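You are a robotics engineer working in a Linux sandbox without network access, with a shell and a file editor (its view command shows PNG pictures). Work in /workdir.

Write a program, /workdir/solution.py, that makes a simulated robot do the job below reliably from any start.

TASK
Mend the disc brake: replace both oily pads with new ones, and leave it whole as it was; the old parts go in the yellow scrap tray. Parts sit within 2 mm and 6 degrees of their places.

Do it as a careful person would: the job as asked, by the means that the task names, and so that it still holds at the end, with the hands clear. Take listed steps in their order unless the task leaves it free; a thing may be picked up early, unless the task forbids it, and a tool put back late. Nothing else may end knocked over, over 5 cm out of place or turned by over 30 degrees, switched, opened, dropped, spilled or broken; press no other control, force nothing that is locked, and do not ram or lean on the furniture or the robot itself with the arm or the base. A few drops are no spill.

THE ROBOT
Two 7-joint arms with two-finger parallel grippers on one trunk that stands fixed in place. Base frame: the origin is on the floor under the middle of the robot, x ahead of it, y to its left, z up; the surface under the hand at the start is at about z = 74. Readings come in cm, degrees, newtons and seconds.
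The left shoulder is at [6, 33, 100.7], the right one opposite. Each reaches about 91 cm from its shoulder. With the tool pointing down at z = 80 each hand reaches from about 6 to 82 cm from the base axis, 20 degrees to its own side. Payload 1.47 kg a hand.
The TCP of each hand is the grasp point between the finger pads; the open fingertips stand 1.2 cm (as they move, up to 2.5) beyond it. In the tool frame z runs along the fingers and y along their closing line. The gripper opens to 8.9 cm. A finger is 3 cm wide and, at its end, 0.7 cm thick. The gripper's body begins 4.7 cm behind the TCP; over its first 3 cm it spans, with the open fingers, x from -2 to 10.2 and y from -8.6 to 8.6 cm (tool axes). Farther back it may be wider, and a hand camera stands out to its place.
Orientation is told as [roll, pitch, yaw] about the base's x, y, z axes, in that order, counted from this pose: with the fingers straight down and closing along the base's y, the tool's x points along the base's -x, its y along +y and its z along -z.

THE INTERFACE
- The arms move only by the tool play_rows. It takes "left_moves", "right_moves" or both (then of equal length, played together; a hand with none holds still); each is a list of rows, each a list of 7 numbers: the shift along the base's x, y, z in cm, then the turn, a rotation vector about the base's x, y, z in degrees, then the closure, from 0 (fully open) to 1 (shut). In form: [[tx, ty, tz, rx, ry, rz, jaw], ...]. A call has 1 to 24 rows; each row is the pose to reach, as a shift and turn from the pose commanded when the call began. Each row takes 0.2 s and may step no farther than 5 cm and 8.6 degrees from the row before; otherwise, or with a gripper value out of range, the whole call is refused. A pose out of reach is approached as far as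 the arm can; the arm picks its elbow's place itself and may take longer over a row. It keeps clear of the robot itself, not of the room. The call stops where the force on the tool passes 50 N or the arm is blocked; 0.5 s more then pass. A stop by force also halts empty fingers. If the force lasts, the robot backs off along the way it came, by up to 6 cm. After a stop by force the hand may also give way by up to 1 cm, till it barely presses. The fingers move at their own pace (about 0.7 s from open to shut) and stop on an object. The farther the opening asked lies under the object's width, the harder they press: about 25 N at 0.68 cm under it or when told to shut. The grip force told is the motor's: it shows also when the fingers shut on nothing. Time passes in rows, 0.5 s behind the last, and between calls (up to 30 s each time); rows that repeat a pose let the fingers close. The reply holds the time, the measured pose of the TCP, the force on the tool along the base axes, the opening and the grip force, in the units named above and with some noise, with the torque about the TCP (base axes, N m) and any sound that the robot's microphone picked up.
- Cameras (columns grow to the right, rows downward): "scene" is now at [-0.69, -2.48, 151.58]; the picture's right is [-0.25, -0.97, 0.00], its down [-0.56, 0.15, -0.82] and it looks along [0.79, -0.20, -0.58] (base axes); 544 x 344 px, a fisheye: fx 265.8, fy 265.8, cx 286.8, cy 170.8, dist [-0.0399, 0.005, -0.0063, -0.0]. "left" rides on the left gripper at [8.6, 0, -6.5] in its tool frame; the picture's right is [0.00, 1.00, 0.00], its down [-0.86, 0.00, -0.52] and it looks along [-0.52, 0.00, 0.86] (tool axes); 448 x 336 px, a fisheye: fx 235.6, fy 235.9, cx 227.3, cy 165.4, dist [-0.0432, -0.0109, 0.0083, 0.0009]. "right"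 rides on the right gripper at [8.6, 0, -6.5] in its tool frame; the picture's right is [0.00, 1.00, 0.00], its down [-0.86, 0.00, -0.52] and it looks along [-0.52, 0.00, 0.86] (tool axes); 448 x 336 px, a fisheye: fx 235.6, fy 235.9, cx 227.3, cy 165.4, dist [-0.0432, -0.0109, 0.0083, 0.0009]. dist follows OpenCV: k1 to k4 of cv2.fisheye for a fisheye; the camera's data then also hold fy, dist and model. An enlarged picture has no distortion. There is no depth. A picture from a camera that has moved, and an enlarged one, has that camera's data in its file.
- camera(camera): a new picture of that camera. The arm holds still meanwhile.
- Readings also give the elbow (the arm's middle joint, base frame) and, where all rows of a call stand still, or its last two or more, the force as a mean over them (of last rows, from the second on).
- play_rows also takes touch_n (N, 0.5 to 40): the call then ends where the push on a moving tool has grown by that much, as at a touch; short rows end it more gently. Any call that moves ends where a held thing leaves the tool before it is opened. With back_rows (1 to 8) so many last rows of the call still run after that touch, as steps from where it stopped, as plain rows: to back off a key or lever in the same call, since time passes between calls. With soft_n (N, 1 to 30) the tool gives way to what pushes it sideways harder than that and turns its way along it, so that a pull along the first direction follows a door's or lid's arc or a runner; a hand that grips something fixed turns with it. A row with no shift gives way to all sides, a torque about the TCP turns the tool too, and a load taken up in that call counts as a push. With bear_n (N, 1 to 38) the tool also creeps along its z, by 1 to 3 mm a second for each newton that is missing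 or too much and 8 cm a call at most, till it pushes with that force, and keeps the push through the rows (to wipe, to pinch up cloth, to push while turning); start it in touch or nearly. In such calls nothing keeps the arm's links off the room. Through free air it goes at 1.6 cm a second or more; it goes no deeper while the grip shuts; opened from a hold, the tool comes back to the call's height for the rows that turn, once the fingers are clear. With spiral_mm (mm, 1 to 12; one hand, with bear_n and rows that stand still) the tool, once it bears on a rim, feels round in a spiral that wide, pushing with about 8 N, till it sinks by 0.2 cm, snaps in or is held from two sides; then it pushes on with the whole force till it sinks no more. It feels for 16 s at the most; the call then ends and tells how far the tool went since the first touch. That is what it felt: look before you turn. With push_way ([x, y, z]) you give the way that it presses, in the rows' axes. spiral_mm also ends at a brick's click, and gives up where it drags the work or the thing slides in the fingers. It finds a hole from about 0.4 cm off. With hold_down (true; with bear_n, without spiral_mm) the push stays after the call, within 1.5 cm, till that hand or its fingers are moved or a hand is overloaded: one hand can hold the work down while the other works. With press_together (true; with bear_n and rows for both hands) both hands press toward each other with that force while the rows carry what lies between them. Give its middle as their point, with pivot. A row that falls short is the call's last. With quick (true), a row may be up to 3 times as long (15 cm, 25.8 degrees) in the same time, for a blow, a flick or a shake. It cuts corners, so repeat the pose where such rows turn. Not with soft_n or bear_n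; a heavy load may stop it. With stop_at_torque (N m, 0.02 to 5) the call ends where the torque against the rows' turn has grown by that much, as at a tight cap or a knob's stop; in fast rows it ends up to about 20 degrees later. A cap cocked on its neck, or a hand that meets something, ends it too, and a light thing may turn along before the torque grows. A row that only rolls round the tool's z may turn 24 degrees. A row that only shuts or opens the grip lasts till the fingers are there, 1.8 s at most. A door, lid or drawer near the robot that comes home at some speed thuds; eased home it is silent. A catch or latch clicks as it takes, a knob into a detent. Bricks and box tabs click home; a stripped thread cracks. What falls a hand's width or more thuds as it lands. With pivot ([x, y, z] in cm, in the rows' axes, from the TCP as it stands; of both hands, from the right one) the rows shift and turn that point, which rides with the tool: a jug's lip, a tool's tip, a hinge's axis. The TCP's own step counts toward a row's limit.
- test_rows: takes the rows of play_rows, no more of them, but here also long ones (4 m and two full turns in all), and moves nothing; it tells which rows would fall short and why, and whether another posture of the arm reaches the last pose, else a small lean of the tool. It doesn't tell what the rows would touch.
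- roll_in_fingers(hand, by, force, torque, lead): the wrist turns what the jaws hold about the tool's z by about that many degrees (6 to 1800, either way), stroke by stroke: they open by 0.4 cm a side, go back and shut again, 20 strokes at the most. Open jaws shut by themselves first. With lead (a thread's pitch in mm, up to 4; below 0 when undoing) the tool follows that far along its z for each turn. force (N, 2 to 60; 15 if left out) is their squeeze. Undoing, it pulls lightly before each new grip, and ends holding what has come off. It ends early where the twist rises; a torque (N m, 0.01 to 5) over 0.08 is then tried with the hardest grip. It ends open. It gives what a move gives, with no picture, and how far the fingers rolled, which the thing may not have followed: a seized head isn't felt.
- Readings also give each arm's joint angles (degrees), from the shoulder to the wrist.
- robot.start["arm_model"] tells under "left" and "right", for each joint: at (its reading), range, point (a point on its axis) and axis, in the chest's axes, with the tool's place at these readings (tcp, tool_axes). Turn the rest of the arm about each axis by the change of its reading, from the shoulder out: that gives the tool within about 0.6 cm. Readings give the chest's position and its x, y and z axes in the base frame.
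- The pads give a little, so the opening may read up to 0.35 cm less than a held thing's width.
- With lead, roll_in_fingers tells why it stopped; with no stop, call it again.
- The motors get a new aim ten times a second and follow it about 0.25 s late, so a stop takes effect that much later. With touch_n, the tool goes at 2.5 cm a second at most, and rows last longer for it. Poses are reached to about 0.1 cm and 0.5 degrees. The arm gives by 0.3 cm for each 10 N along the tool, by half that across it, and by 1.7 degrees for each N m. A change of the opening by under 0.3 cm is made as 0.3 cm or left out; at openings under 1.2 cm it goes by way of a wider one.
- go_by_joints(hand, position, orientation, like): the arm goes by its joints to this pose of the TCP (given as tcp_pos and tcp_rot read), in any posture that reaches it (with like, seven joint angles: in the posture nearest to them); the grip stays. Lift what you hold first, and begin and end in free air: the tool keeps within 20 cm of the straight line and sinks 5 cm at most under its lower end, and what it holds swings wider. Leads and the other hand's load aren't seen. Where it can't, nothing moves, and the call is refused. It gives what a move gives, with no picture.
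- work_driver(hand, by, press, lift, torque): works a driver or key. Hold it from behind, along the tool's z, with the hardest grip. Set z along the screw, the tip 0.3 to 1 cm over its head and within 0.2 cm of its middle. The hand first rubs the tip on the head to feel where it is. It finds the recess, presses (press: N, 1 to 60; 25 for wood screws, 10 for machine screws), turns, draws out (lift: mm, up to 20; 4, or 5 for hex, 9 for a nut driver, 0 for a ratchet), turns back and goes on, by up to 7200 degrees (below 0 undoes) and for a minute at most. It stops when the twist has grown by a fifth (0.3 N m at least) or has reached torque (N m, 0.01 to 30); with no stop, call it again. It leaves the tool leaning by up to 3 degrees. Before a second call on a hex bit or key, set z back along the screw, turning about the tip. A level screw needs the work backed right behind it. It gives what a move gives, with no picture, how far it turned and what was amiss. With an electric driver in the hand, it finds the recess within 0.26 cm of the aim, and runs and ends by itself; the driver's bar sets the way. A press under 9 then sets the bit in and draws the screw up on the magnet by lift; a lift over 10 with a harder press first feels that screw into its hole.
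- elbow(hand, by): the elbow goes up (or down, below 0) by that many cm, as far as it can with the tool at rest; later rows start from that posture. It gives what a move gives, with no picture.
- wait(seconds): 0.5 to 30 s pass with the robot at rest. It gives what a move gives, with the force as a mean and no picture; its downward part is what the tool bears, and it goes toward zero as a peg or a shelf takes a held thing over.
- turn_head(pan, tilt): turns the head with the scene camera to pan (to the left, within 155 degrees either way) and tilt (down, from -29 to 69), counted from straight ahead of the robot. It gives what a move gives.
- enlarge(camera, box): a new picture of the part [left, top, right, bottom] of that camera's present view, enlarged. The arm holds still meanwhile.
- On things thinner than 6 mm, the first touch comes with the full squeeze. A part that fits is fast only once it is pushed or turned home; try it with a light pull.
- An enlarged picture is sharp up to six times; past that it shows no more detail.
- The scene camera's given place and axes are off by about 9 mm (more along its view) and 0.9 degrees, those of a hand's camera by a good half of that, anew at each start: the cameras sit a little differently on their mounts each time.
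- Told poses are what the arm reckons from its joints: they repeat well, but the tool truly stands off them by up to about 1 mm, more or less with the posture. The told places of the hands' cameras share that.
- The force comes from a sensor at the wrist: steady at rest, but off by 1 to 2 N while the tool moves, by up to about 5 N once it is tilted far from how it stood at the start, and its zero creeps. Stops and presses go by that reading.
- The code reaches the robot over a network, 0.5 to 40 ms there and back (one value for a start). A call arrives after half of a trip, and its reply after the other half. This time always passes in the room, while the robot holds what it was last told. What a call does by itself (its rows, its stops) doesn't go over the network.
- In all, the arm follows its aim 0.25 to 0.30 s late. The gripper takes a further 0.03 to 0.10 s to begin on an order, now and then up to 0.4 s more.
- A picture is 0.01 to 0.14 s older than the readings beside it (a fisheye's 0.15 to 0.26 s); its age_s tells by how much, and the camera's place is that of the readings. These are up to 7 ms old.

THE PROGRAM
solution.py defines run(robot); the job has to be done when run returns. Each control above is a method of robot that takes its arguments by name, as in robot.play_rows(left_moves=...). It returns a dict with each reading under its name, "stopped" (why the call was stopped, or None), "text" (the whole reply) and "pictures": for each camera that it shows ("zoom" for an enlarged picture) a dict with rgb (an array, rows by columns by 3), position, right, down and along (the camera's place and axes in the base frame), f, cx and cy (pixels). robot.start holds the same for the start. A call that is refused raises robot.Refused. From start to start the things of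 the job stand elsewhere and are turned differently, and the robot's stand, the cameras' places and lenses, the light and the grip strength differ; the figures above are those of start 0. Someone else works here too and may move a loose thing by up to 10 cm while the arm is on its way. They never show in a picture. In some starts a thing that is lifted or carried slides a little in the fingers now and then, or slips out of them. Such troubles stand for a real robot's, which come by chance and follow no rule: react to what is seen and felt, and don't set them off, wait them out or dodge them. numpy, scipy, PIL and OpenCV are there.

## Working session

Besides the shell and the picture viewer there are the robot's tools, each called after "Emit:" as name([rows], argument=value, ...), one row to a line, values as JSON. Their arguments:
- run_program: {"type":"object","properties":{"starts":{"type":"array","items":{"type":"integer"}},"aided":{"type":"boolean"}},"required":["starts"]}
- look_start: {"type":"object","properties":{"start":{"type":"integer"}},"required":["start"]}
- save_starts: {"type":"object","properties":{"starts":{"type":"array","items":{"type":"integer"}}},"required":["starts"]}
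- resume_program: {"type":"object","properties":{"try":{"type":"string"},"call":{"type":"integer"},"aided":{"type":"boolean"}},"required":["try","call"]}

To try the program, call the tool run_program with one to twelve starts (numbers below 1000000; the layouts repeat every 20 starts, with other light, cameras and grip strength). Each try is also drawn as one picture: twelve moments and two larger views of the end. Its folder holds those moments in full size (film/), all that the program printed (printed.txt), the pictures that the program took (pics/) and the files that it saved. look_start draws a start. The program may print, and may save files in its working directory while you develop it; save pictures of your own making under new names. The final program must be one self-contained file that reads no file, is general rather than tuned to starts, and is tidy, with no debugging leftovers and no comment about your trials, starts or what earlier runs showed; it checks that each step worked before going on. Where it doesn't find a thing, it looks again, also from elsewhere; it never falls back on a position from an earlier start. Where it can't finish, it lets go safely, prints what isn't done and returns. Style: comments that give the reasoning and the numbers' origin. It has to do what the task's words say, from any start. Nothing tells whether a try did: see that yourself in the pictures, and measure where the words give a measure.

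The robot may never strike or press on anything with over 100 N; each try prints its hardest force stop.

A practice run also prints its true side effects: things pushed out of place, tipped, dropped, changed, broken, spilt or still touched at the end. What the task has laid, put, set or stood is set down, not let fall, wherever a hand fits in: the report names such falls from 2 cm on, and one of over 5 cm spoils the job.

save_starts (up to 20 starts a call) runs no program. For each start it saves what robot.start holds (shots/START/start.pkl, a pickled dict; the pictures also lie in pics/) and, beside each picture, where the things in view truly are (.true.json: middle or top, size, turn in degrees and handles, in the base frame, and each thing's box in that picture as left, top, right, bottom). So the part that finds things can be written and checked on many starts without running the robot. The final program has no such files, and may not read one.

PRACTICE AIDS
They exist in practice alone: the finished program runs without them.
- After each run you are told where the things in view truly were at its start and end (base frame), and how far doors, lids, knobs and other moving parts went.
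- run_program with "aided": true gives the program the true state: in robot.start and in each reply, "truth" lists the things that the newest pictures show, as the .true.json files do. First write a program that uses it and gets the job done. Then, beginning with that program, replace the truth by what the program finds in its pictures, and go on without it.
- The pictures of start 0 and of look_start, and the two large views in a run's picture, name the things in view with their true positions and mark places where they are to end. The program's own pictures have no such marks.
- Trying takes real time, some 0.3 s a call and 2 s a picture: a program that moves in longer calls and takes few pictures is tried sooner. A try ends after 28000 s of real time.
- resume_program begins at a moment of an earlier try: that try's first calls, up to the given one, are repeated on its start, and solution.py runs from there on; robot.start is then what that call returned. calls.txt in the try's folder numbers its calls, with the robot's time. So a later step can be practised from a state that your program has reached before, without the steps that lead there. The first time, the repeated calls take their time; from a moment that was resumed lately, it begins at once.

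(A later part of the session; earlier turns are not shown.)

```bash
cd /workdir; cat src/h_loose.py src/m_arm.py src/n_grasp.py
```

```text
# (brightness, warmth, redness) of a pad's sheet and of its lining, less those of the board's wood, and their scatter.
PAD_COLOURS = {"new": [((0.2, -0.43, -0.14), (0.6, 0.16, 0.08)), ((-0.37, 0.47, 0.32), (0.3, 0.16, 0.1))],
               "oily": [((-1.35, 0.13, 0.09), (0.45, 0.2, 0.1)), ((-1.6, -0.35, -0.1), (0.45, 0.15, 0.08))]}


def pad_coloured(view, kind, wood):
    """A picture that is 1 where the colour is that of such a pad."""
    colour = view.layer("any", 1.5) - wood
    return np.max([np.exp(-(((colour - mean) / scatter) ** 2).sum(-1) ** 2 / 2) for mean, scatter in PAD_COLOURS[kind]], 0)


def find_loose_spots(views, stand, kind, wood):
    """Places where the views agree on a pad-sized patch of a pad's colour, the clearest first."""
    ranges = span(16, 0.5), span(32, 0.5), np.arange(-1, 9)
    cells = grid(*ranges)
    seen = []
    for view in views:
        mask, cm = pad_coloured(view, kind, wood), view.scale(stand.at)
        patches = cv2.GaussianBlur(mask, (0, 0), 0.9 * cm) - cv2.GaussianBlur(mask, (0, 0), 3 * cm)      # the leaflet is too large
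        patches[max(0, int(view.finger_row)):] = np.nan                                                 # the fingers are dark, too
        seen.append(view.pick(patches, stand(cells)))
    count = np.isfinite(seen).sum(0)
    borne = (cells[:, 2] < 2) | (np.hypot(*cells.T[:2]) < 6)          # only the caliper can hold a pad higher up
    score = (np.nansum(seen, 0) / np.maximum(count, 2) * borne).reshape([len(r) for r in ranges])
    peaks = np.flatnonzero((score == maximum_filter(score, (9, 9, 21))) & (score > 0.13))
    note('loose spots', [(cells[k].tolist(), round(float(score.flat[k]), 2)) for k in sorted(peaks, key=lambda k: -score.flat[k])])  #dev
    return [stand(cells[k]) for k in sorted(peaks, key=lambda k: -score.flat[k])]


def find_loose_pad(views, spot, kind, wood):
    """A pad in any attitude with its middle within 2 cm of the spot, and how well it fits.

    It lies or leans on an edge that runs across it, so the first search keeps that direction level."""
    for view in views:
        near = cv2.GaussianBlur(pad_coloured(view, kind, wood), (0, 0), 0.2 * view.scale(spot))
        view.focus = np.clip(near / 0.15, 0.3, 1)
    poses = [Pose(spot, turn(Z, yaw) @ turn(X, tip)) * Pose(-PAD_MIDDLE) for yaw, tip in grid(*[np.arange(0, 360, 15)] * 2)]
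    found = search_pad(views, poses, grid(span(1.8, 0.3), span(1.8, 0.3), span(1, 1)), 0.25, every=3)
    finer = [search_pad(views, [rough.nudged(np.r_[0, 0, 0, spin]) for spin in grid(*[span(7, 7)] * 3)],
                        grid(span(0.3, 0.1), span(0.3, 0.1), span(0.6, 0.3)), 0.1, every=2)[0] for _, rough in found[:24]]
    spread = [0.3, 0.3, 0.3, 6, 6, 6]
    fits = [fit_pad(views, fit_pad(views, pose, spread)[0], spread) for _, pose in sorted(finer, key=lambda f: -f[0])[:6]]
    note('loose fits', [round(float(f[1]), 2) for f in fits])  #dev
    return max(fits, key=lambda f: f[1])
class Trouble(Exception):
    """A step could not be done."""


class Dropped(Trouble):
    """What a hand held has left it."""


FULL_OPENING = 8.9
DOWN = np.diag([-1.0, 1.0, -1.0])            # the tool's axes at roll, pitch and yaw 0


def pointing(yaw, pitch=0):
    """Tool axes: fingers down and then tipped by pitch, which lifts the camera; at yaw 90 the camera is on the -Y side."""
    return turn(Z, yaw) @ turn(Y, pitch) @ DOWN


def placed(axes, point, at):
    """The tool pose with these axes that brings a point of the tool to at."""
    return Pose(at - axes @ point, axes)


class Arm:
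    def __init__(self, robot, name):
        self.robot, self.name, self.reading = robot, name, robot.start
        self.side = 1 if name == "left" else -1
        self.lens = robot.start["pictures"][name]
        self.eye = self.pose.inverse() * View(self.lens).told
        self.mount = np.zeros(6)         # the camera's offset from its told place, once calibrated
        self.stand = None                # the brake's stand as this arm's camera saw it last
        self.closure = 0.0
        self.load = 0.0                  # the width of what it holds

    @property
    def pose(self):
        angles = self.reading[self.name + "_tcp_rot"]
        return Pose(self.reading[self.name + "_tcp_pos"], Rotation.from_euler("xyz", angles, degrees=True).as_matrix() @ DOWN)

    @property
    def width(self):
        return self.reading[self.name + "_width"]

    @property
    def force(self):
        return np.array(self.reading[self.name + "_force"])

    @property
    def torque(self):
        """In N cm."""
        return 100 * np.array(self.reading[self.name + "_ft_torque"])

    def call(self, control, **arguments):
        reply = getattr(self.robot, control)(**arguments)
        self.reading = {**self.reading, **reply}
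        if self.load and self.width < 0.6 * self.load:
            self.load = 0.0
            raise Dropped(f"the {self.name} hand lost what it held")
        return reply

    def shift(self, by, spin=(0, 0, 0), step=3.5, **options):
        """One straight move; a last row repeats its end so that the arm is at rest afterwards."""
        change = np.r_[by, spin]
        count = min(23, 1 + int(max(np.linalg.norm(by) / step, np.linalg.norm(spin) / 8)))
        rows = [[*(change * min(1, (k + 1) / count)).tolist(), self.closure] for k in range(count + 1)]
        stopped = self.call("play_rows", **{self.name + "_moves": rows}, **options)["stopped"]
        if stopped and not options and "left the tool" not in stopped:
            raise Trouble(f"the {self.name} hand ran into something ({stopped})")

    def towards(self, goal, step=3.5, **options):
        """Straight to the goal, or as near as the arm reaches."""
        self.shift(goal.at - self.pose.at, rotvec(goal.axes @ self.pose.axes.T), step, **options)

    def move(self, goal, step=3.5, within=0.3):
        """A straight move through free air, repeated until it is that near."""
        for _ in range(3):
            self.towards(goal, step)
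            miss = np.linalg.norm(goal.at - self.pose.at)
            if miss < within:
                break
        if miss > 0.5:
            raise Trouble(f"the {self.name} hand can't reach {goal.at.round(1)}")

    def rise(self, height):
        """Straight up to at least that height of the TCP."""
        if self.pose.at[2] < height - 0.3:
            self.move(self.pose.shifted((height - self.pose.at[2]) * Z), step=2.5)

    def creep(self, way, goal, limit, step=0.2):
        """Feels its way to the goal in short steps; gives the distance still to go when the push reached limit.

        The force is read at rest, where it is good to 0.3 N, and a step of 0.2 cm adds at most 7 N.
        The joints stick and slip by 0.05 cm, so a step makes good only half of a sideways miss.
        To what rubs from the side it gives way, by the arm's own give of 0.015 cm per newton."""
        across = np.eye(3) - np.outer(way, way)
        zero = self.force
        for _ in range(4 + int((goal - self.pose.at) @ way / step)):
            push, left = self.force - zero, (goal - self.pose.at) @ way
            note('      creep %.2f' % left, across @ (self.pose.at - goal), push)  #dev
            if left < 0.05 or -push @ way > limit:
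                break
            if np.linalg.norm(across @ push) > 1:
                goal = self.pose.at + left * way + 0.03 * across @ push
            self.shift(min(step, left + 0.05) * way + 0.5 * across @ (goal - self.pose.at))
        return (goal - self.pose.at) @ way

    def lower(self, goal):
        """Straight down to 0.4 cm under the goal, or to a light touch; gives how far above the goal it stopped."""
        self.towards(goal.shifted(0.8 * Z), step=1, touch_n=6)
        if self.pose.at[2] < goal.at[2] + 1:
            self.creep(-Z, goal.at - 0.4 * Z, limit=2)
        return self.pose.at[2] - goal.at[2]

    def jaws(self, opening):
        self.load, self.closure = 0.0, float(1 - opening / FULL_OPENING)
        self.shift(np.zeros(3))

    def grip(self, narrowest, widest):
        """Shuts the fingers; true if they stopped on something of the right width."""
        self.jaws(0)
        note('grip', self.name, self.width, self.force)  #dev
        self.load = self.width if narrowest < self.width < widest else 0.0
        return bool(self.load)

    def posture(self, goal):
        """Joint angles for that pose with the elbow up, far from every joint's limit; and by how much they miss it."""
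        model = self.robot.start["arm_model"][self.name]
        goal = Pose(self.robot.start["chest position"], np.transpose(self.robot.start["chest axes"])).inverse() * goal
        ahead, aside, _ = goal.at - model["point"][0]
        yaw = np.degrees(np.arctan2(-goal.axes[0, 1], goal.axes[1, 1]))
        roll = np.clip((self.side * yaw + 30) % 360 - 180, -160, 160)         # the last joint reads -60 at yaw 90
        natural = np.array([20 - self.side * np.degrees(np.arctan2(aside, ahead)), 20, -25, 100, 0, 70, roll])

        def misses(joints):
            tool = Pose()
            for axis, point, angle in zip(model["axis"], model["point"], joints - model["at"]):
                tool = tool * Pose(point, turn(axis, angle)) * Pose(np.negative(point))
            tool = tool * Pose(model["tcp"], np.transpose(model["tool_axes"]))
            return np.r_[tool.at - goal.at, 0.3 * rotvec(tool.axes @ goal.axes.T), 0.001 * (joints - natural) * [1, 0, 2, 0, 1, 0, 0.3]]

        low, high = np.transpose(model["range"])
        found = least_squares(misses, natural, bounds=(low + 12, high - 12), max_nfev=60)
        return found.x, np.linalg.norm(found.fun[:6])

    def travel(self, goal):
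        """A long move in free air by the joints, which also undoes the drift of posture that rows bring."""
        angles = Rotation.from_matrix(goal.axes @ DOWN).as_euler("xyz", degrees=True)
        try:
            self.call("go_by_joints", hand=self.name, position=goal.at.tolist(), orientation=angles.tolist(), like=self.posture(goal)[0].tolist())
        except self.robot.Refused as why:
            raise Trouble(f"the {self.name} hand can't go to {goal.at.round(1)} ({why})") from None
        self.move(goal)

    def with_eye_at(self, at, axes):
        return placed(axes, self.eye.at, at)

    def look(self, point, radius):
        """An enlarged picture of everything within radius of the point."""
        x, y, depth = (self.pose * self.eye).local(point)
        size = np.array(self.lens["rgb"].shape[1::-1])
        # in a fisheye picture the distance from the centre goes with the angle off the axis
        middle = [self.lens["cx"], self.lens["cy"]] + self.lens["f"] * unit(np.array([x, y])) * np.arctan2(np.hypot(x, y), depth)
        half = np.clip(self.lens["f"] * np.arctan(radius / np.linalg.norm([x, y, depth])), size[0] / 12, size[1] / 2 - 1)
        middle = np.clip(middle, half, size - half)
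        box = [int(edge) for edge in (*(middle - half), *(middle + half))]
        view = View(self.call("enlarge", camera=self.name, box=box)["pictures"]["zoom"], self.mount)
        view.finger_row = view.pixels(self.pose([2.2, 0, 2.6]))[1]          # no finger shows above this row
        return view
PAD_OPENING = 5.2                            # 0.5 cm of air on either side of a pad's head
PAD_SIDES = {"head": (2.03, 0.75, 1.95), "body": (1.585, -2.8, -0.7)}      # half width, and from what height to what height


def fingertips(opening):
    """How far the fingertips stand beyond the TCP: they swing on links, from 1.2 cm when open to 2.45 when shut."""
    return 2.45 - 1.25 * (opening / FULL_OPENING) ** 2


def hand_points(opening):
    """The underside of the hand: two fingers that thicken towards their knuckles, and the body with 0.5 cm to spare."""
    tip = fingertips(opening)
    x, side, up, outer = grid(span(1.5, 0.5), [-1, 1], np.arange(0, 6.6, 0.5), [0, 0.5, 1]).T
    fingers = np.column_stack([x, side * (opening / 2 + outer * np.interp(up, [0, 3.5, 6.5], [0.7, 1.6, 5.5])), tip - up])
    return np.r_[fingers, grid(np.arange(-2, 10.3, 0.6), span(3.5, 0.5), [-4.2])]


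def clearance(points, boxes, margin):
    """How far the points could sink before one meets a box, each given by the pose of its top and its half sides."""
    return min(np.min(z[(abs(x) < half_x + margin) & (abs(y) < half_y + margin)], initial=99)
               for top, half_x, half_y in boxes for x, y, z in [top.local(points).T])


def swing(held):
    """By how many degrees a held pad's foot has swung from straight ahead of the fingers towards the camera."""
    return np.degrees(np.arctan2(-held.axes[0, 2], -held.axes[2, 2]))


def plan_grasps(pad, boxes):
    """Ways to come straight down on a pad in any attitude and take it by its side edges.

    Gives (bite, part, tool pose), where bite is the share of those edges that lies 0.3 cm deep between the fingers."""
    hand, tip = hand_points(PAD_OPENING), fingertips(PAD_OPENING)
    pad = pad.shifted(np.clip(-clearance(pad(PAD_POINTS), boxes, -0.3), 0, 0.4) * Z)      # its height is the least sure
    for part, (half, low, high) in PAD_SIDES.items():
        edges = pad(grid([-half, half], [0], np.linspace(low, high, 12)))
        for side, pitch, offset in grid([-1, 1], [-15, 0, 15, 30, 45], span(1, 0.5)):
            across = side * pad.axes[:, 0]
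            ahead = unit(across[2] * across - Z)
            axes = np.column_stack([np.cross(across, ahead), across, ahead]) @ turn(Y, pitch)
            tool = placed(axes, [offset, 0, tip - 0.6], edges.mean(0))
            tool = tool.shifted(max(0, -clearance(tool(hand), boxes, 0.3)) * Z)
            x, _, z = tool.local(edges).T
            bite = (np.clip((tip - z) / 0.3, 0, 1) * (abs(x) < 1.4)).reshape(2, -1).mean(1).min()
            yield bite - 0.002 * abs(pitch) - 0.05 * abs(offset), part, tool
```

```bash
cd /workdir; sed -n 1,330p src/p_job.py
```

```text
TABLE = 74.0            # given by the task; the stand's true height is measured from there on
# Everything below is told in the stand's frame: origin in the middle of the plate's top,
# Z up, Y the way the pin is pushed in. Sides -1 and +1 name the two pads by their Y.
SEAT_Y, SEAT_Z = 0.455, 6.395                # a seated pad's hole
SLOT_Y = 0.43, 0.36, 0.5                     # where to try the pad's way down, the likeliest first
LUG_FACE = 1.6                               # the outer faces of the two lugs that carry the pin
CLEAR = 15.5                                 # a TCP this high carries a pad 2 cm over the seated ones
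# Camera places for the left hand, with its yaw and pitch: from above and all round, near and far.
CALIBRATION_VIEWS = (((0, -5.5, 31), 90, 5), ((-9, -3, 23), 15, 0), ((9, -3, 23), 165, 0),
                     ((5.5, -3, 23), 90, 22), ((-5.5, -3, 23), 90, 22), ((0, -16, 20), 90, -15))
# Camera places round a thing that is sought, with the hand's pitch; the second near set is for a second look.
WIDE_VIEWS = ((-6, -5, 27), 8), ((6, -5, 27), 8), ((0, 6, 27), 35)
NEAR_VIEWS = ((((-6, -3, 22), 10), ((6, -3, 22), 10), ((0, 6, 23.5), 35)),
              (((-8, 3, 22), 20), ((8, 3, 22), 20), ((0, -7, 20), 0)))
# Half sides and top of the board's fixed obstacles: plate, caliper (two boxes), its ears and its lugs.
BRAKE_BOXES = (6, 6, 0), (1.5, 2.2, 5.55), (2.7, 1.7, 5.55), (4.4, 1, 5), (0.7, LUG_FACE, 7)


def seat(side, x=0.0, y=SEAT_Y, lift=0.0):
    """A pad in its seat, with the fins outward and the lining towards the disc."""
    return upright(x, side * y, SEAT_Z + lift, 90 - side * 90)


def pad_grasp(camera_side, offset):
    """The tool in the pad's frame: from above, across the head, shifted by offset along the pad's Y."""
    return Pose([0, offset, PAD_TOP + 0.1], pointing(-90 * camera_side))


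class Job:
    def __init__(self, robot):
        self.robot = robot
        self.pad_arm, self.pin_arm = self.arms = Arm(robot, "left"), Arm(robot, "right")
        self.far = 1                 # which way the stand's X leads away from the robot
        self.tray = None
        self.occupied = {-1, 1}      # the seats that hold a pad
        self.covered = 0.0           # square cm of the tray's floor that the old pads cover
        self.standing = []           # where new pads were seen to stand
        self.blocks = []             # the emptied blocks that new pads stood in
        self.pin = None              # the pin's pose in the frame of the hand that holds it
        self.held = None             # the same for a pad

    # ------------------------------------------------------------------ finding the way about

    def park(self, arm, ahead=40.0, middle=0.0, height=104.0):
        arm.travel(Pose([ahead, middle + 38 * arm.side, height], pointing(45 * arm.side)))

    def scan_table(self):
        """Rough places of the stand and the tray, from the head's camera."""
        for pan, tilt in ((0, 55), (25, 50), (-25, 50), (0, 40)):
            self.robot.turn_head(pan=pan, tilt=tilt)
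            rows, columns, _ = self.robot.start["pictures"]["scene"]["rgb"].shape
            box = [(columns - rows) // 2 + 2, 2, (columns + rows) // 2 - 2, rows - 2]
            view = View(self.robot.enlarge(camera="scene", box=box)["pictures"]["zoom"])
            place, clearness = likeliest_stand(view, TABLE + 2)
            if clearness > 0.45:
                stand = PLATE.search(view, Pose(place), 2.4, 45)[1]
                return stand, TRAY.search(view, Pose(likeliest_tray(view, stand) + Z), 2.4, 90)[1]
        raise Trouble("the brake is nowhere to be seen")

    def calibrate(self, arm, rough):
        """Learns where that hand's camera truly sits, and with it where the stand is."""
        views = []
        for eye, yaw, pitch in CALIBRATION_VIEWS:
            try:
                arm.travel(arm.with_eye_at(rough.at + np.multiply(eye, [1, arm.side, 1]), pointing(yaw * arm.side, pitch)))
            except Trouble:
                note('view skipped', eye)  #dev
                continue             # at the rim of the arm's reach; the other views will do
            if not views:            # the head's camera may be off by 5 cm
                rough = PLATE.search(arm.look(rough.at, 22), rough, 11, 12)[1]
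            views.append(arm.look(rough.at, 11))
        arm.stand, arm.mount, agreement = calibrate(views, rough)
        note('calibrated', arm.name, arm.stand.at, arm.mount, agreement)  #dev
        check_stand(arm)  #dev
        if len(views) < 4 or agreement < 0.4:
            raise Trouble("the stand could not be measured")

    def survey(self):
        for arm in self.arms:
            self.park(arm)
        rough, tray = self.scan_table()
        tray = rough.inverse() * tray
        for arm in self.arms[::-1]:
            self.park(self.arms[arm.side > 0], rough.at[0] - 10, rough.at[1])
            self.calibrate(arm, rough)
            rough = arm.stand
        self.tray = rough * tray
        # The plate is square: the pin's gold head tells which way the brake faces.
        arm = self.arms[0]
        arm.travel(arm.with_eye_at(rough.at + [0, -2, 24], pointing(90)))
        view = arm.look(rough([0, 0, PIN_HEIGHT]), 6)
        gold = [find_head(view, rough * upright(0, 0, 0, yaw)) for yaw in (0, 90, 180, 270)]
        quarter = np.argmax([clearness * (abs(y - PIN_HOME) < 0.6) for y, clearness in gold])
        note('gold', np.round(gold, 2).tolist())  #dev
        if gold[quarter][1] < 0.5:
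            raise Trouble("the pad pin is not where it belongs")
        for arm in self.arms:
            arm.stand = arm.stand * upright(0, 0, 0, 90 * quarter)
        if arm.stand.axes[1, 1] < 0:
            self.pin_arm, self.pad_arm = self.arms
            self.far = -1

    def sight(self, arm, slab, near):
        """Measures the stand or the tray from where the hand is; if it has been moved, seeks it from higher up."""
        found = slab.fit(arm.look(near.at, 10.5), near)
        if found:
            return found
        home = arm.pose
        for aside in (0, -8, 8):
            arm.rise(near.at[2] + 25)
            arm.move(Pose(np.r_[(near.at + aside * X - home.axes @ arm.eye.at)[:2], near.at[2] + 25], home.axes))
            found = slab.fit(arm.look(near.at, 25), near, reach=12, twist=42)
            if found:
                arm.move(arm.pose.shifted((found.at - near.at)))
                return slab.fit(arm.look(found.at, 10.5), found) or found
        raise Trouble(f"the {slab.name} is nowhere to be seen")

    def over(self, arm, point, axes):
        """Brings the camera over the point, near enough to plumb that a slab's four edges all show clean."""
        arm.rise(arm.stand.at[2] + CLEAR)
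        goal = Pose(np.r_[(point + 4 * axes[:, 0] - axes @ arm.eye.at)[:2], arm.stand.at[2] + CLEAR], axes)
        if not arm.load:
            arm.travel(goal)
            return
        if np.linalg.norm(rotvec(axes @ arm.pose.axes.T)) > 50:
            self.fly(arm, goal)
        arm.move(goal)

    def sight_stand(self, arm, axes=None):
        if axes is not None:
            self.over(arm, arm.stand.at, axes)
        arm.stand = self.sight(arm, PLATE, arm.stand)
        check_stand(arm)  #dev

    # ------------------------------------------------------------------ the pin

    def pin_axes(self, roll):
        """Leaning back by 25 degrees keeps the fingers off the pads; roll turns the jaws about the pin."""
        return turn(Y, roll * self.far) @ pointing(-90, 25)

    def sight_head(self, arm):
        """How far the pin's head stands out from home."""
        self.sight_stand(arm)
        y, clearness = find_head(arm.look(arm.stand([0, -3, PIN_HEIGHT]), 4), arm.stand)
        note('head out %.2f %.2f' % (PIN_HOME - y, clearness))  #dev
        if clearness < 0.5:
            raise Trouble("the pin's head is not on the axis of its holes")
        return PIN_HOME - y

    def hold_stand(self):
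        """The stand is loose and slides at 5 N, far less than the pin takes: shut fingers press its plate down.

        They take the corner on the robot's side and lean towards the robot, out of the other hand's way."""
        arm = self.pad_arm
        axes = turn(Y, -30 * self.far) @ pointing(90 - 45 * self.far)
        corner = np.array([1.35, 0, 2.4])                # of the fingertips, the lowest one at this lean
        arm.jaws(0)
        arm.travel(arm.stand * placed(axes, corner, [-5 * self.far, 4.5, 12]))
        arm.move(arm.stand * placed(axes, corner, [-4.6 * self.far, 3.5, 0.5]), step=2.5)
        zero = arm.force
        arm.shift(np.zeros(3), bear_n=30, hold_down=True, push_way=unit(arm.stand.axes @ HOLD_WAY).tolist())
        note('hold', arm.force - zero, arm.stand.local(arm.pose(corner)))  #dev
        if (arm.force - zero)[2] < 12:
            raise Trouble("the stand could not be held down")

    def draw_pin(self):
        arm = self.pin_arm
        self.sight_stand(self.pad_arm)
        arm.stand = arm.stand if np.linalg.norm(arm.stand.at - self.pad_arm.stand.at) < 0.8 else self.pad_arm.stand
        self.hold_stand()
        arm.jaws(2.4)
        # Near the caliper there is room only for level jaws, which meet the corners of the hexagon.
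        # So they just start the pin; 1 cm out they can roll by 30 degrees and take it by its flats.
        level, rolled = self.pin_axes(0), self.pin_axes(30)
        shallow, deep = np.array([0.95, 0, 1.95]), np.array([0.7, 0, 1.65])      # the head between the fingers
        arm.travel(arm.stand * placed(level, shallow, [0, -3.5, 15]))
        arm.move(arm.stand * placed(level, shallow, [0, -3.5, 10]))
        for _ in range(4):
            out = self.sight_head(arm)
            if out > 0.9:
                break
            grasp = arm.stand * placed(level, shallow, [0, PIN_HOME - out - 0.05, PIN_HEIGHT])
            arm.move(grasp.nudged([0, 0, -1.5, 0, 0, 0]), within=0.1)
            arm.move(grasp, step=0.8, within=0.1)
            if arm.grip(0.8, 1.3):
                arm.shift((out - 1.5) * arm.stand.axes[:, 1], step=0.4)     # 0.4 of it is the arm's give
                note('pulled', arm.force, arm.width)  #dev
            arm.jaws(2.4)
            arm.move(arm.pose.nudged([0, 0, -1.5, 0, 0, 0]))
        else:
            raise Trouble("the pin would not come out")
        head = [0, PIN_HOME - out, PIN_HEIGHT]
        grasp = arm.stand * placed(rolled, deep, head)
        arm.move(grasp.nudged([0, 0, -1.5, 0, 0, 0]), within=0.1)
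        arm.move(grasp, step=0.8, within=0.06)
        if not arm.grip(0.8, 1.3):
            raise Trouble("the pin could not be gripped")
        self.pin = arm.pose.inverse() * arm.stand * Pose(head)
        arm.shift((out - 4.7) * arm.stand.axes[:, 1], step=0.6)
        note('drawn', arm.force, arm.width)  #dev
        arm.move(arm.pose.shifted(arm.stand.axes @ [0, -2, 2]))
        self.pad_arm.move(self.pad_arm.pose.shifted(2 * Z))
        self.pad_arm.move(self.pad_arm.pose.shifted(arm.stand.axes @ [-self.far, 3, 12]))
        arm.move(arm.stand * placed(level, deep, [-8 * self.far, -32, 7]))

    def aim_pin(self):
        """Lines the held pin up with its holes, the tip 0.8 cm before the lug, by both hands' cameras.

        Each camera measures the pin against the plate in its own view, so its errors of place drop out."""
        arm, helper = self.pin_arm, self.pad_arm
        aim = Pose([0, -LUG_FACE - 0.8 - PIN_TIP, PIN_HEIGHT])
        for _ in range(5):
            views = []
            for each in (arm, helper):
                self.sight_stand(each)
                views.append(each.look(each.stand(aim([0, 2.5, 0])), 3))
                views[-1].camera = each.stand.inverse() * views[-1].camera
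            tool = arm.stand.inverse() * arm.pose
            pin, agreement = find_pin(views, tool * self.pin, tool.axes[:, 1])
            miss, slant = pin([0, PIN_TIP, 0]) - aim([0, PIN_TIP, 0]), np.degrees(np.cross(pin.axes[:, 1], Y))
            note('pin miss', miss, 'slant', slant, agreement); check_pin(arm, pin)  #dev
            if agreement < 0.35:
                continue
            self.pin = tool.inverse() * Pose(pin.at, turn(-slant))
            if np.linalg.norm(miss[::2]) < 0.15 and np.linalg.norm(slant) < 1.5:
                return
            arm.move(arm.stand * aim * self.pin.inverse(), within=0.04)
        raise Trouble("the pin could not be lined up with its holes")

    def start_pin(self):
        """Slides the pin through the near lug and both pads, up to where it begins to bind."""
        arm, helper = self.pin_arm, self.pad_arm
        self.sight_stand(helper)
        arm.stand = arm.stand if np.linalg.norm(arm.stand.at - helper.stand.at) < 0.8 else helper.stand
        helper.jaws(0)
        helper.travel(helper.stand * helper.with_eye_at([-11.7 * self.far, -5.5, 25], pointing(90 - 30 * self.far)))
        arm.move(arm.stand * Pose([0, -12, PIN_HEIGHT + 3]) * self.pin.inverse())
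        arm.move(arm.stand * Pose([0, -LUG_FACE - 0.9 - PIN_TIP, PIN_HEIGHT]) * self.pin.inverse(), within=0.05)
        for off in ((0, 0), (0, 0), (0, 0.1), (0, -0.1), (0.1, 0), (-0.1, 0)):
            self.aim_pin()
            before = arm.pose
            # It runs free up to the first pad's hole and takes up to 5 N from there on.
            # That much can slide the stand, so the depth is told from a fresh look at it.
            for tip, limit in ((-0.5, 3), (0.55, 5.5)):
                goal = arm.stand * Pose([off[0], tip - PIN_TIP, PIN_HEIGHT + off[1]]) * self.pin.inverse()
                if arm.creep(arm.stand.axes[:, 1], goal.at, limit) > 0.3:
                    break
            self.sight_stand(arm)
            reached = arm.stand.local((arm.pose * self.pin)([0, PIN_TIP, 0]))[1]
            note('tip reached %.2f' % reached, arm.force)  #dev
            if reached > -0.15:
                break
            arm.move(before, step=0.5)
        else:
            raise Trouble("the pin would not go through its holes")
        arm.jaws(2.2)
        arm.move(arm.pose.nudged([0, 0, -3, 0, 0, 0]))
        helper.move(helper.pose.shifted(helper.stand.axes @ [-2, 25, 5]))

    def press_pin(self):
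        """Squeezes the pin home between the fingers, one on its head and one on the caliper's far wall.

        So the force stays within the hand, and the loose stand is not pushed about."""
        arm = self.pin_arm
        axes = pointing(90 - 90 * self.far)
        arm.rise(arm.stand.at[2] + CLEAR)
        arm.jaws(8.2)
        arm.travel(arm.stand * Pose([0, -0.8, CLEAR], axes))
        for attempt in range(4):
            out = self.sight_head(arm)
            if out < 0.15 and attempt:
                return
            if out > 2.5:
                break
            span_now = 4.95 + out                        # from the head's end to the far wall at Y = 2.2
            arm.move(arm.stand * Pose([0, 2.2 - span_now / 2, 10.5], axes), within=0.1)
            arm.move(arm.stand * Pose([0, 2.2 - span_now / 2, 6.55], axes), step=1.5, within=0.1)
            arm.jaws(span_now + 0.3)
            arm.closure = 1.0
            arm.shift(0.35 * out * arm.stand.axes[:, 1], step=0.25)
            arm.shift(np.zeros(3))
            note('squeezed', arm.width, arm.force)  #dev
            arm.jaws(min(arm.width + 1.8, FULL_OPENING))
            arm.rise(arm.stand.at[2] + CLEAR)
            arm.jaws(8.2)
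        raise Trouble("the pin would not go home")

    # ------------------------------------------------------------------ seeing and taking pads

    def sight_held_pad(self):
        """Measures how the pad sits in the hand, where it swings easily and may slide; false if it can't be made out."""
        arm, guess = self.pad_arm, self.held
        for reach, radius in ((15, 3.6), (120, 6)):
            view = arm.look(arm.pose(guess([0, 0, -0.6])), radius)
            poses = [arm.pose * Pose(guess(PAD_HEAD), turn(Y, by)) * Pose(-guess(PAD_HEAD)) * guess for by in span(reach, 3)]
            shifts = grid(span(0.6, 0.1), span(0.2, 0.05), span(0.8, 0.1) + 0.3) @ arm.pose.axes.T
            pad, agreement = fit_pad([view], search_pad([view], poses, shifts, 0.08)[0][1], [0.3, 0.3, 0.3, 5, 0.5, 0.5])
            held = arm.pose.inverse() * pad
            note('held', held(PAD_HEAD), 'swing %.0f' % swing(held), rotvec(guess.axes.T @ held.axes), '%.2f' % agreement); check_pad(arm, pad)  #dev
            if agreement > 0.5:
                self.held = held
                return True
        return False

    def sight_seats(self):
        """The seats in which a pad is seen. Only its head stands clear of the caliper and the other pad."""
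        arm, filled = self.pad_arm, set()
        arm.jaws(PAD_OPENING)
        self.sight_stand(arm, arm.stand.axes @ pointing(90))
        view = arm.look(arm.stand([0, 0, SEAT_Z + 1]), 3.5)
        for side in (-1, 1):
            pose = arm.stand * seat(side)
            rough = search_pad([view], [pose], grid(*[span(0.2, 0.04)] * 3), 0.05, above=1.5)[0][1]
            pad, agreement = fit_pad([view], rough, [0.1, 0.1, 0.1, 3, 2, 2], above=1.5)
            off = pose.inverse() * pad
            # In an empty seat the slot's edges can pass for the head's, but then the red caliper shows at its ends.
            red = np.median(view.read("red", pad(grid([-1.9, -1.75, -1.6, 1.6, 1.75, 1.9], [0], [PAD_TOP - 0.05]))))
            note('seat', side, 'red %.2f' % red, off.at, rotvec(off.axes), '%.2f' % agreement)  #dev
            if agreement > 0.45 and red < 0.75 and np.linalg.norm(off(PAD_TOP * Z) - PAD_TOP * Z) < 0.4:
                filled.add(side)
        return filled

    def take_upright_pad(self, pad, grasp):
        """Grips the pad across its head and lifts it straight up; true if it came along."""
        arm = self.pad_arm
        goal = pad * grasp
        arm.move(goal.nudged([0, 0, -3.5, 0, 0, 0]), within=0.15)
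        arm.move(goal, step=1.5, within=0.1)
        if not arm.grip(PAD_WIDTH - 0.35, PAD_WIDTH + 0.2):
            arm.jaws(PAD_OPENING)
```

```bash
cd /workdir; sed -n 330,640p src/p_job.py
```

```text
            arm.jaws(PAD_OPENING)
            arm.move(goal.nudged([0, 0, -3.5, 0, 0, 0]))
            return False
        self.held = grasp.inverse()
        arm.move(arm.pose.shifted(3.2 * Z), step=1.0)
        return True

    def take_seated_pad(self):
        """Takes an old pad out of the caliper; false if none is left there."""
        for _ in range(4):
            self.occupied |= self.sight_seats()          # one that slipped from the hand may have fallen back in
            if not self.occupied:
                return False
            side = min(self.occupied)
            self.occupied.remove(side)
            # The two heads are equally wide, so beside the other pad the fingers take this one with their edge.
            if self.take_upright_pad(self.pad_arm.stand * seat(side), pad_grasp(-side, 1.0 if self.occupied else 0.0)):
                return True
        raise Trouble("an old pad could not be gripped")

    def take_standing_pad(self):
        """Takes a new pad out of its block; false if none is seen standing.

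        The one nearest to the brake goes first, so that the other is not under the hand's camera."""
        arm = self.pad_arm
        axes = arm.stand.axes @ pointing(90)
        for y in (14, 20):
            centre = arm.stand * Pose([0, y, 0])
            arm.rise(arm.stand.at[2] + CLEAR)
            arm.travel(arm.with_eye_at(centre([0, -6, 27]), axes))
            view = arm.look(centre.at, 17)
            wood = np.nanmedian(view.read("warm", arm.stand(ring(8.6)), 2))
            spots = [spot for spot in find_spots(view, centre, 14)
                     if (abs(view.read("warm", spot + ring(3.2) - Z, 2) - wood) < 0.25).mean() > 0.7
                     and not any(np.linalg.norm(spot - block.at) < 2 for block in self.blocks)]
            note('spots', [arm.stand.local(spot).round(1).tolist() for spot in spots])  #dev
            self.standing = sorted(spots, key=lambda spot: np.linalg.norm(spot - arm.stand.at))
            while self.standing:
                spot = self.standing.pop(0)
                arm.move(Pose(spot + 13 * Z, axes))
                pad, agreement = find_standing_pad(arm.look(spot + 1.5 * Z, 4.8), spot, arm.stand)
                note('new pad', arm.stand.local(pad.at), '%.2f' % agreement); check_pad(arm, pad)  #dev
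                if agreement > 0.55:
                    fins = 1 if pad.axes[:, 1] @ arm.stand.axes[:, 1] > 0 else -1
                    self.blocks.append(Pose(pad([0, -0.1, PAD_FOOT]), arm.stand.axes))
                    if self.take_upright_pad(pad, pad_grasp(-fins, 1.0 if self.occupied else 0.0)):
                        return True
                    self.blocks.pop()
        return False

    # ------------------------------------------------------------------ pads that have slipped from the hand

    def obstacles(self):
        """What stands on the table, as boxes for clearance()."""
        stand = self.pad_arm.stand
        boxes = [(stand * Pose([0, 0, top]), half_x, half_y) for half_x, half_y, top in BRAKE_BOXES]
        boxes += [(stand * Pose([0, 0, BOARD - 0.9]), 99, 99),                    # the table
                  (stand * Pose([-2 * self.far, 0, BOARD]), 10.7, 22.7),
                  (stand * Pose([23 * self.far, 0, 8]), 9.5, 30),                 # the leaflet
                  (self.tray * Pose([0, 0, TRAY_FLOOR]), *TRAY.half)]
        boxes += [(self.tray * Pose(way * np.r_[TRAY.half, 0]), *np.maximum(abs(way[1::-1]) * TRAY.half, 0.15)) for way in (X, -X, Y, -Y)]
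        boxes += [(stand * Pose([0, 0.62 * side, SEAT_Z + PAD_TOP]), 2.05, 0.25) for side in self.occupied]
        boxes += [(block * Pose([0, 0, 1.3]), 1.4, 0.8) for block in self.blocks]
        return boxes + [(Pose(spot + 3.75 * Z, stand.axes), 2.05, 0.8) for spot in self.standing]

    def look_round(self, arm, point, places, radius):
        """Pictures of the point from several sides."""
        base = arm.stand.local(point)
        base[2] = max(base[2] - 2, 0)
        views = []
        for eye, pitch in places:
            arm.towards(arm.with_eye_at(arm.stand(base + eye), arm.stand.axes @ pointing(90, pitch)))
            views.append(arm.look(point, radius))
        return views

    def in_tray(self, points):
        return (abs(self.tray.local(points))[:, :2] < TRAY.half + 0.2).all()

    def find_loose(self, kind):
        """A pad of that kind that lies or leans where it does not belong, or None."""
        arm = self.pad_arm
        self.sight_stand(arm, arm.stand.axes @ pointing(90))
        seated = [(arm.stand * seat(side))(PAD_MIDDLE) for side in self.occupied]
        known = [spot + 1.3 * Z for spot in self.standing]
        side = 1 if kind == "new" else -1                # the blocks are on one side of the brake, the tray on the other
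        for centre in ([0, 10 * side, 0], [-10 * self.far, 4 * side, 0], [0, -10 * side, 0]):
            views = self.look_round(arm, arm.stand(centre), WIDE_VIEWS, 16)
            wood = np.nanmedian([view.pick(view.layer("any", 2), arm.stand(ring(9) - Z)) for view in views], axis=(0, 1))
            for spot in find_loose_spots(views, arm.stand, kind, wood)[:5]:
                on_leaflet = arm.stand.local(spot)[0] * self.far > 11.5
                if on_leaflet or any(np.linalg.norm(spot - place) < 1.6 for place in known) or (kind == "oily" and self.in_tray(spot + ring(1.8))):
                    continue
                known.append(spot)
                for places in NEAR_VIEWS:
                    pad, agreement = find_loose_pad(self.look_round(arm, spot, places, 6), spot, kind, wood)
                    note('>> loose', kind, arm.stand.local(pad(PAD_MIDDLE)), 'foot', -pad.axes[:, 2] @ arm.stand.axes, 'fins %.1f' % pad.axes[2, 1], '%.2f' % agreement); check_pad(arm, pad)  #dev
                    if agreement > 0.54:
                        break
                scrapped = kind == "oily" and self.in_tray(pad(grid([-1.6, 1.6], [0], [PAD_FOOT, PAD_TOP])))
                if agreement > 0.54 and not scrapped and all(np.linalg.norm(pad(PAD_MIDDLE) - place) > 0.5 for place in seated):
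                    return pad
        return None

    def take_loose_pad(self, kind):
        """Picks up a pad that has been dropped or laid aside; false if none is seen."""
        arm, failed = self.pad_arm, []
        for _ in range(5):
            pad = self.find_loose(kind)
            if pad is None:
                return False

            def merit(plan):
                bite, part, tool = plan
                held = tool.inverse() * pad
                # A new pad that can't be straightened from this grasp has to be laid down and taken again.
                detour = kind == "new" and (part == "body" or not STRAIGHTENS[0] < swing(held) < STRAIGHTENS[1])
                edge_on = abs(swing(held)) > 112
                return min(bite, 0.3 + 0.2 * bite) - 0.25 * detour - 0.1 * edge_on - 0.3 * sum(part == was and abs(swing(held) - by) < 10 for was, by in failed)

            plans = sorted((plan for plan in plan_grasps(pad, self.obstacles()) if plan[0] > 0.05), key=merit, reverse=True)
            bite, part, goal = next((plan for plan in plans if arm.posture(plan[2])[1] < 0.1), (0, None, None))
            if goal is None:
                raise Trouble(f"no grasp is open to the {kind} pad that lies at {pad.at.round(1)}")
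            self.held = goal.inverse() * pad
            note('>> plan', part, 'bite %.2f swing %.0f' % (bite, swing(self.held)), 'head', self.held(PAD_HEAD), 'z', goal.axes[:, 2], 'x', goal.axes[:, 0])  #dev
            failed.append((part, swing(self.held)))
            self.fly(arm, goal)
            above = arm.lower(goal)
            note('>> lowered to %.2f' % above, arm.force)  #dev
            if above < 0.9 and arm.grip(2.8, PAD_WIDTH + 0.2):
                self.held = arm.pose.inverse() * pad
                arm.shift(Z, step=0.3)
                arm.rise(max(arm.pose.at[2] + 3, arm.stand.at[2] + CLEAR))
                return True
            arm.jaws(PAD_OPENING)
        raise Trouble(f"the loose {kind} pad could not be gripped")

    def fly(self, arm, goal):
        """To straight above the goal, turned like it; a move by the joints may sag, so it keeps 4 cm more."""
        height = arm.stand.at[2] + CLEAR + 4
        arm.rise(height)
        arm.travel(Pose(np.r_[goal.at[:2], height], goal.axes))

    def straighten(self):
        """Swings the held pad to hang straight ahead of the fingers, by its foot against the side of an empty block.

        The pad turns between the fingers at about 2 N. It starts at most 50 degrees off plumb, so that the block can push it."""
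        arm, block = self.pad_arm, self.blocks[-1]
        way = -np.sign(swing(self.held))                 # along Y: the way the foot points
        axes = pointing(90, np.clip(-swing(self.held) - 15 * way, -15, 60))
        start = block * placed(axes, self.held(PAD_FOOT * Z), [0, -1.6 * way, 0.65])
        self.fly(arm, start)
        arm.move(start.shifted(3 * Z))
        self.sight_held_pad()
        arm.move(block * placed(axes, self.held(PAD_FOOT * Z), [0, -1.6 * way, 0.65]), step=1, within=0.15)
        head = arm.pose(self.held(PAD_HEAD))
        arm.shift(block([0, -0.85 * way, 0.65 + PAD_HEAD[2] - PAD_FOOT]) - head, rotvec(block.axes @ pointing(90) @ arm.pose.axes.T),
                  step=0.3, pivot=(head - arm.pose.at).tolist(), touch_n=12)
        note('>> pivoted', arm.force, arm.width, block.local(arm.pose(self.held(PAD_HEAD))))  #dev
        self.held = Pose(self.held(PAD_HEAD), turn(Y, -swing(self.held)) @ self.held.axes) * Pose(-PAD_HEAD)
        arm.shift(block.axes @ [0, -0.6 * way, 3], step=1)
        self.sight_held_pad()

    # ------------------------------------------------------------------ putting pads where they belong

    def lay_down(self, middle, upper_half=False):
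        """Lays the held pad on the level surface at the pose middle, as flat as the hand allows.

        It lies along the pose's Y with its head near the origin; with upper_half, its foot is there instead."""
        arm = self.pad_arm
        pitch = max((-15, 0, 15, 30, 45), key=lambda pitch: abs(np.sin(np.radians(swing(self.held) + pitch))) + 0.004 * pitch)
        foot = 0.1 if upper_half else -4.5 * np.sign(swing(self.held) + pitch)

        def tool():
            pose = placed(pointing(90, pitch), self.held(PAD_FOOT * Z), foot * Y)
            return middle * pose.shifted(-pose(np.r_[hand_points(arm.width), self.held(PAD_POINTS)])[:, 2].min() * Z)

        if np.linalg.norm(rotvec(tool().axes @ arm.pose.axes.T)) > 60:
            self.fly(arm, tool())
        arm.move(tool().shifted(2.5 * Z))
        self.sight_held_pad()
        note('laid from %.2f' % arm.lower(tool()), pitch)  #dev
        arm.jaws(arm.width + 0.65)
        arm.move(arm.pose.shifted(9 * Z))
        arm.jaws(PAD_OPENING)

    def lay_aside(self):
        """On the free front of the board, where the hand has room on all sides to take it again."""
        arm = self.pad_arm
        self.lay_down(arm.stand * upright(-8.5 * self.far, 13, BOARD, 90 * self.far * (1 if swing(self.held) > -22 else -1)))

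    def sight_tray(self):
        """Measures the tray; gives the area that dark parts cover in either half of it, in square cm."""
        arm = self.pad_arm
        self.over(arm, self.tray.at, arm.stand.axes @ pointing(90))
        self.tray = self.sight(arm, TRAY, Pose(np.r_[self.tray.at[:2], arm.stand.at[2] + 0.95], self.tray.axes))
        if self.tray.axes[:, 1] @ arm.stand.axes[:, 1] < 0:
            self.tray = self.tray * upright(0, 0, 0, 180)
        floor = grid(span(3.6, 0.1), span(4.9, 0.1), [TRAY_FLOOR + 0.2])
        blue = arm.look(self.tray.at, 7.5).read("blue", self.tray(floor))
        dark = blue > 0.55 * np.nanpercentile(blue, 20)
        note('tray', self.tray.at, np.array([0.01 * dark[floor[:, 1] * half > 0].sum() for half in (-1, 1)]))  #dev
        return [0.01 * dark[floor[:, 1] * half > 0].sum() for half in (-1, 1)]

    def scrap_old_pads(self):
        astray = False               # whether one may lie elsewhere than in a seat or the tray
        for _ in range(10):
            try:
                if not (astray and self.take_loose_pad("oily")) and not self.take_seated_pad():
                    return
                near, far = self.sight_tray()
                self.covered = near + far
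                self.lay_down(self.tray * Pose(TRAY_FLOOR * Z), near > far + 3 and abs(swing(self.held)) < 15)
            except Dropped:
                note('>> dropped old', self.pad_arm.stand.local(self.pad_arm.pose.at))  #dev
            before, self.covered = self.covered, sum(self.sight_tray())
            astray = self.covered < before + 11          # a whole pad covers 13.5 square cm
        raise Trouble("the old pads keep slipping from the hand")

    def insert_pad(self):
        """Lowers the held pad into the free seat that needs the least turning of the hand."""
        arm = self.pad_arm
        side = 1 if (pointing(90) @ self.held.axes)[1, 1] > 0 else -1
        side = -side if side in self.occupied else side

        def tool(**place):
            return arm.stand * seat(side, **place) * self.held.inverse()

        x, y = 0.0, SLOT_Y[0]
        for attempt in range(1, 9):
            self.sight_stand(arm, tool().axes)
            self.sight_held_pad()
            # The foot comes down between the lugs near the middle, where it has 0.3 cm to spare
            # on either side, and only then moves out to pass between the disc and the piston.
            arm.move(tool(y=0.25, lift=5.8))
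            self.sight_held_pad()
            arm.move(tool(y=0.25, lift=4.0), within=0.15)
            arm.move(tool(y=0.25, lift=3.2), step=0.5, within=0.15)
            torque, force = arm.torque, arm.force
            lift = arm.creep(-Z, tool(x=x, y=y, lift=-0.3).at, limit=4.5) - 0.3
            note('pad stopped at %.2f' % lift, arm.force - force, arm.torque - torque)  #dev
            if lift < 1.4:           # past every edge; where the fingers meet the other pad, it slides the rest of the way
                arm.jaws(PAD_OPENING)
                return
            push, torque = (arm.force - force) @ arm.stand.axes, (arm.torque - torque) @ arm.stand.axes
            if lift > 1.87:
                # On the caliper's top: the slot is only 0.1 cm wider than the pad. The torque tells which corner rests.
                x -= 0.06 * np.sign(-self.held(PAD_FOOT * Z)[2] * push[0] - torque[1])
            else:
                y = SLOT_Y[attempt % 3]
            arm.shift(3 * Z, step=1)
        raise Trouble("a new pad would not go into its slot")

    def fit_new_pad(self):
        arm = self.pad_arm
        for attempt in range(8):
            try:
                if not (attempt and self.take_loose_pad("new") or self.take_standing_pad() or self.take_loose_pad("new")):
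                    raise Trouble("no new pad is to be seen")
                by_head = self.sight_held_pad() and arm.width > PAD_WIDTH - 0.5
                for _ in range(2):
                    if by_head and self.blocks and abs(swing(self.held)) > 8 and STRAIGHTENS[0] - 8 < swing(self.held) < STRAIGHTENS[1] + 8:
                        self.straighten()
                if by_head and abs(swing(self.held)) < 15:
                    self.insert_pad()
                else:
                    self.lay_aside()
            except Dropped:
                note('>> dropped new', arm.stand.local(arm.pose.at))  #dev
            filled = self.sight_seats() - self.occupied
            self.occupied |= filled
            if filled:
                return
        raise Trouble("a new pad could not be brought into its seat")

    def retire(self):
        for arm in self.arms:
            arm.shift(max(0, TABLE + 18 - arm.pose.at[2]) * Z, step=2.5)


STRAIGHTENS = -108, 55
TRAY_FLOOR = -1.6
HOLD_WAY = np.array([-0.1, 0.25, -1])


def run(robot):
    job = Job(robot)
    steps = [("find the brake", job.survey),
             ("draw the pin", job.draw_pin),
             ("scrap the old pads", job.scrap_old_pads),
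             ("fit the first new pad", job.fit_new_pad),
             ("fit the second new pad", job.fit_new_pad),
             ("put the pin back", job.start_pin),
             ("press the pin home", job.press_pin)]
    try:
        while steps:
            note('==', steps[0][0])  #dev
            steps[0][1]()
            steps.pop(0)
    except (Trouble, robot.Refused) as why:
        note(traceback.format_exc())  #dev
        print(f"Stopped because {why}. Not done: {'; '.join(name for name, _ in steps)}.")
    job.retire()
```

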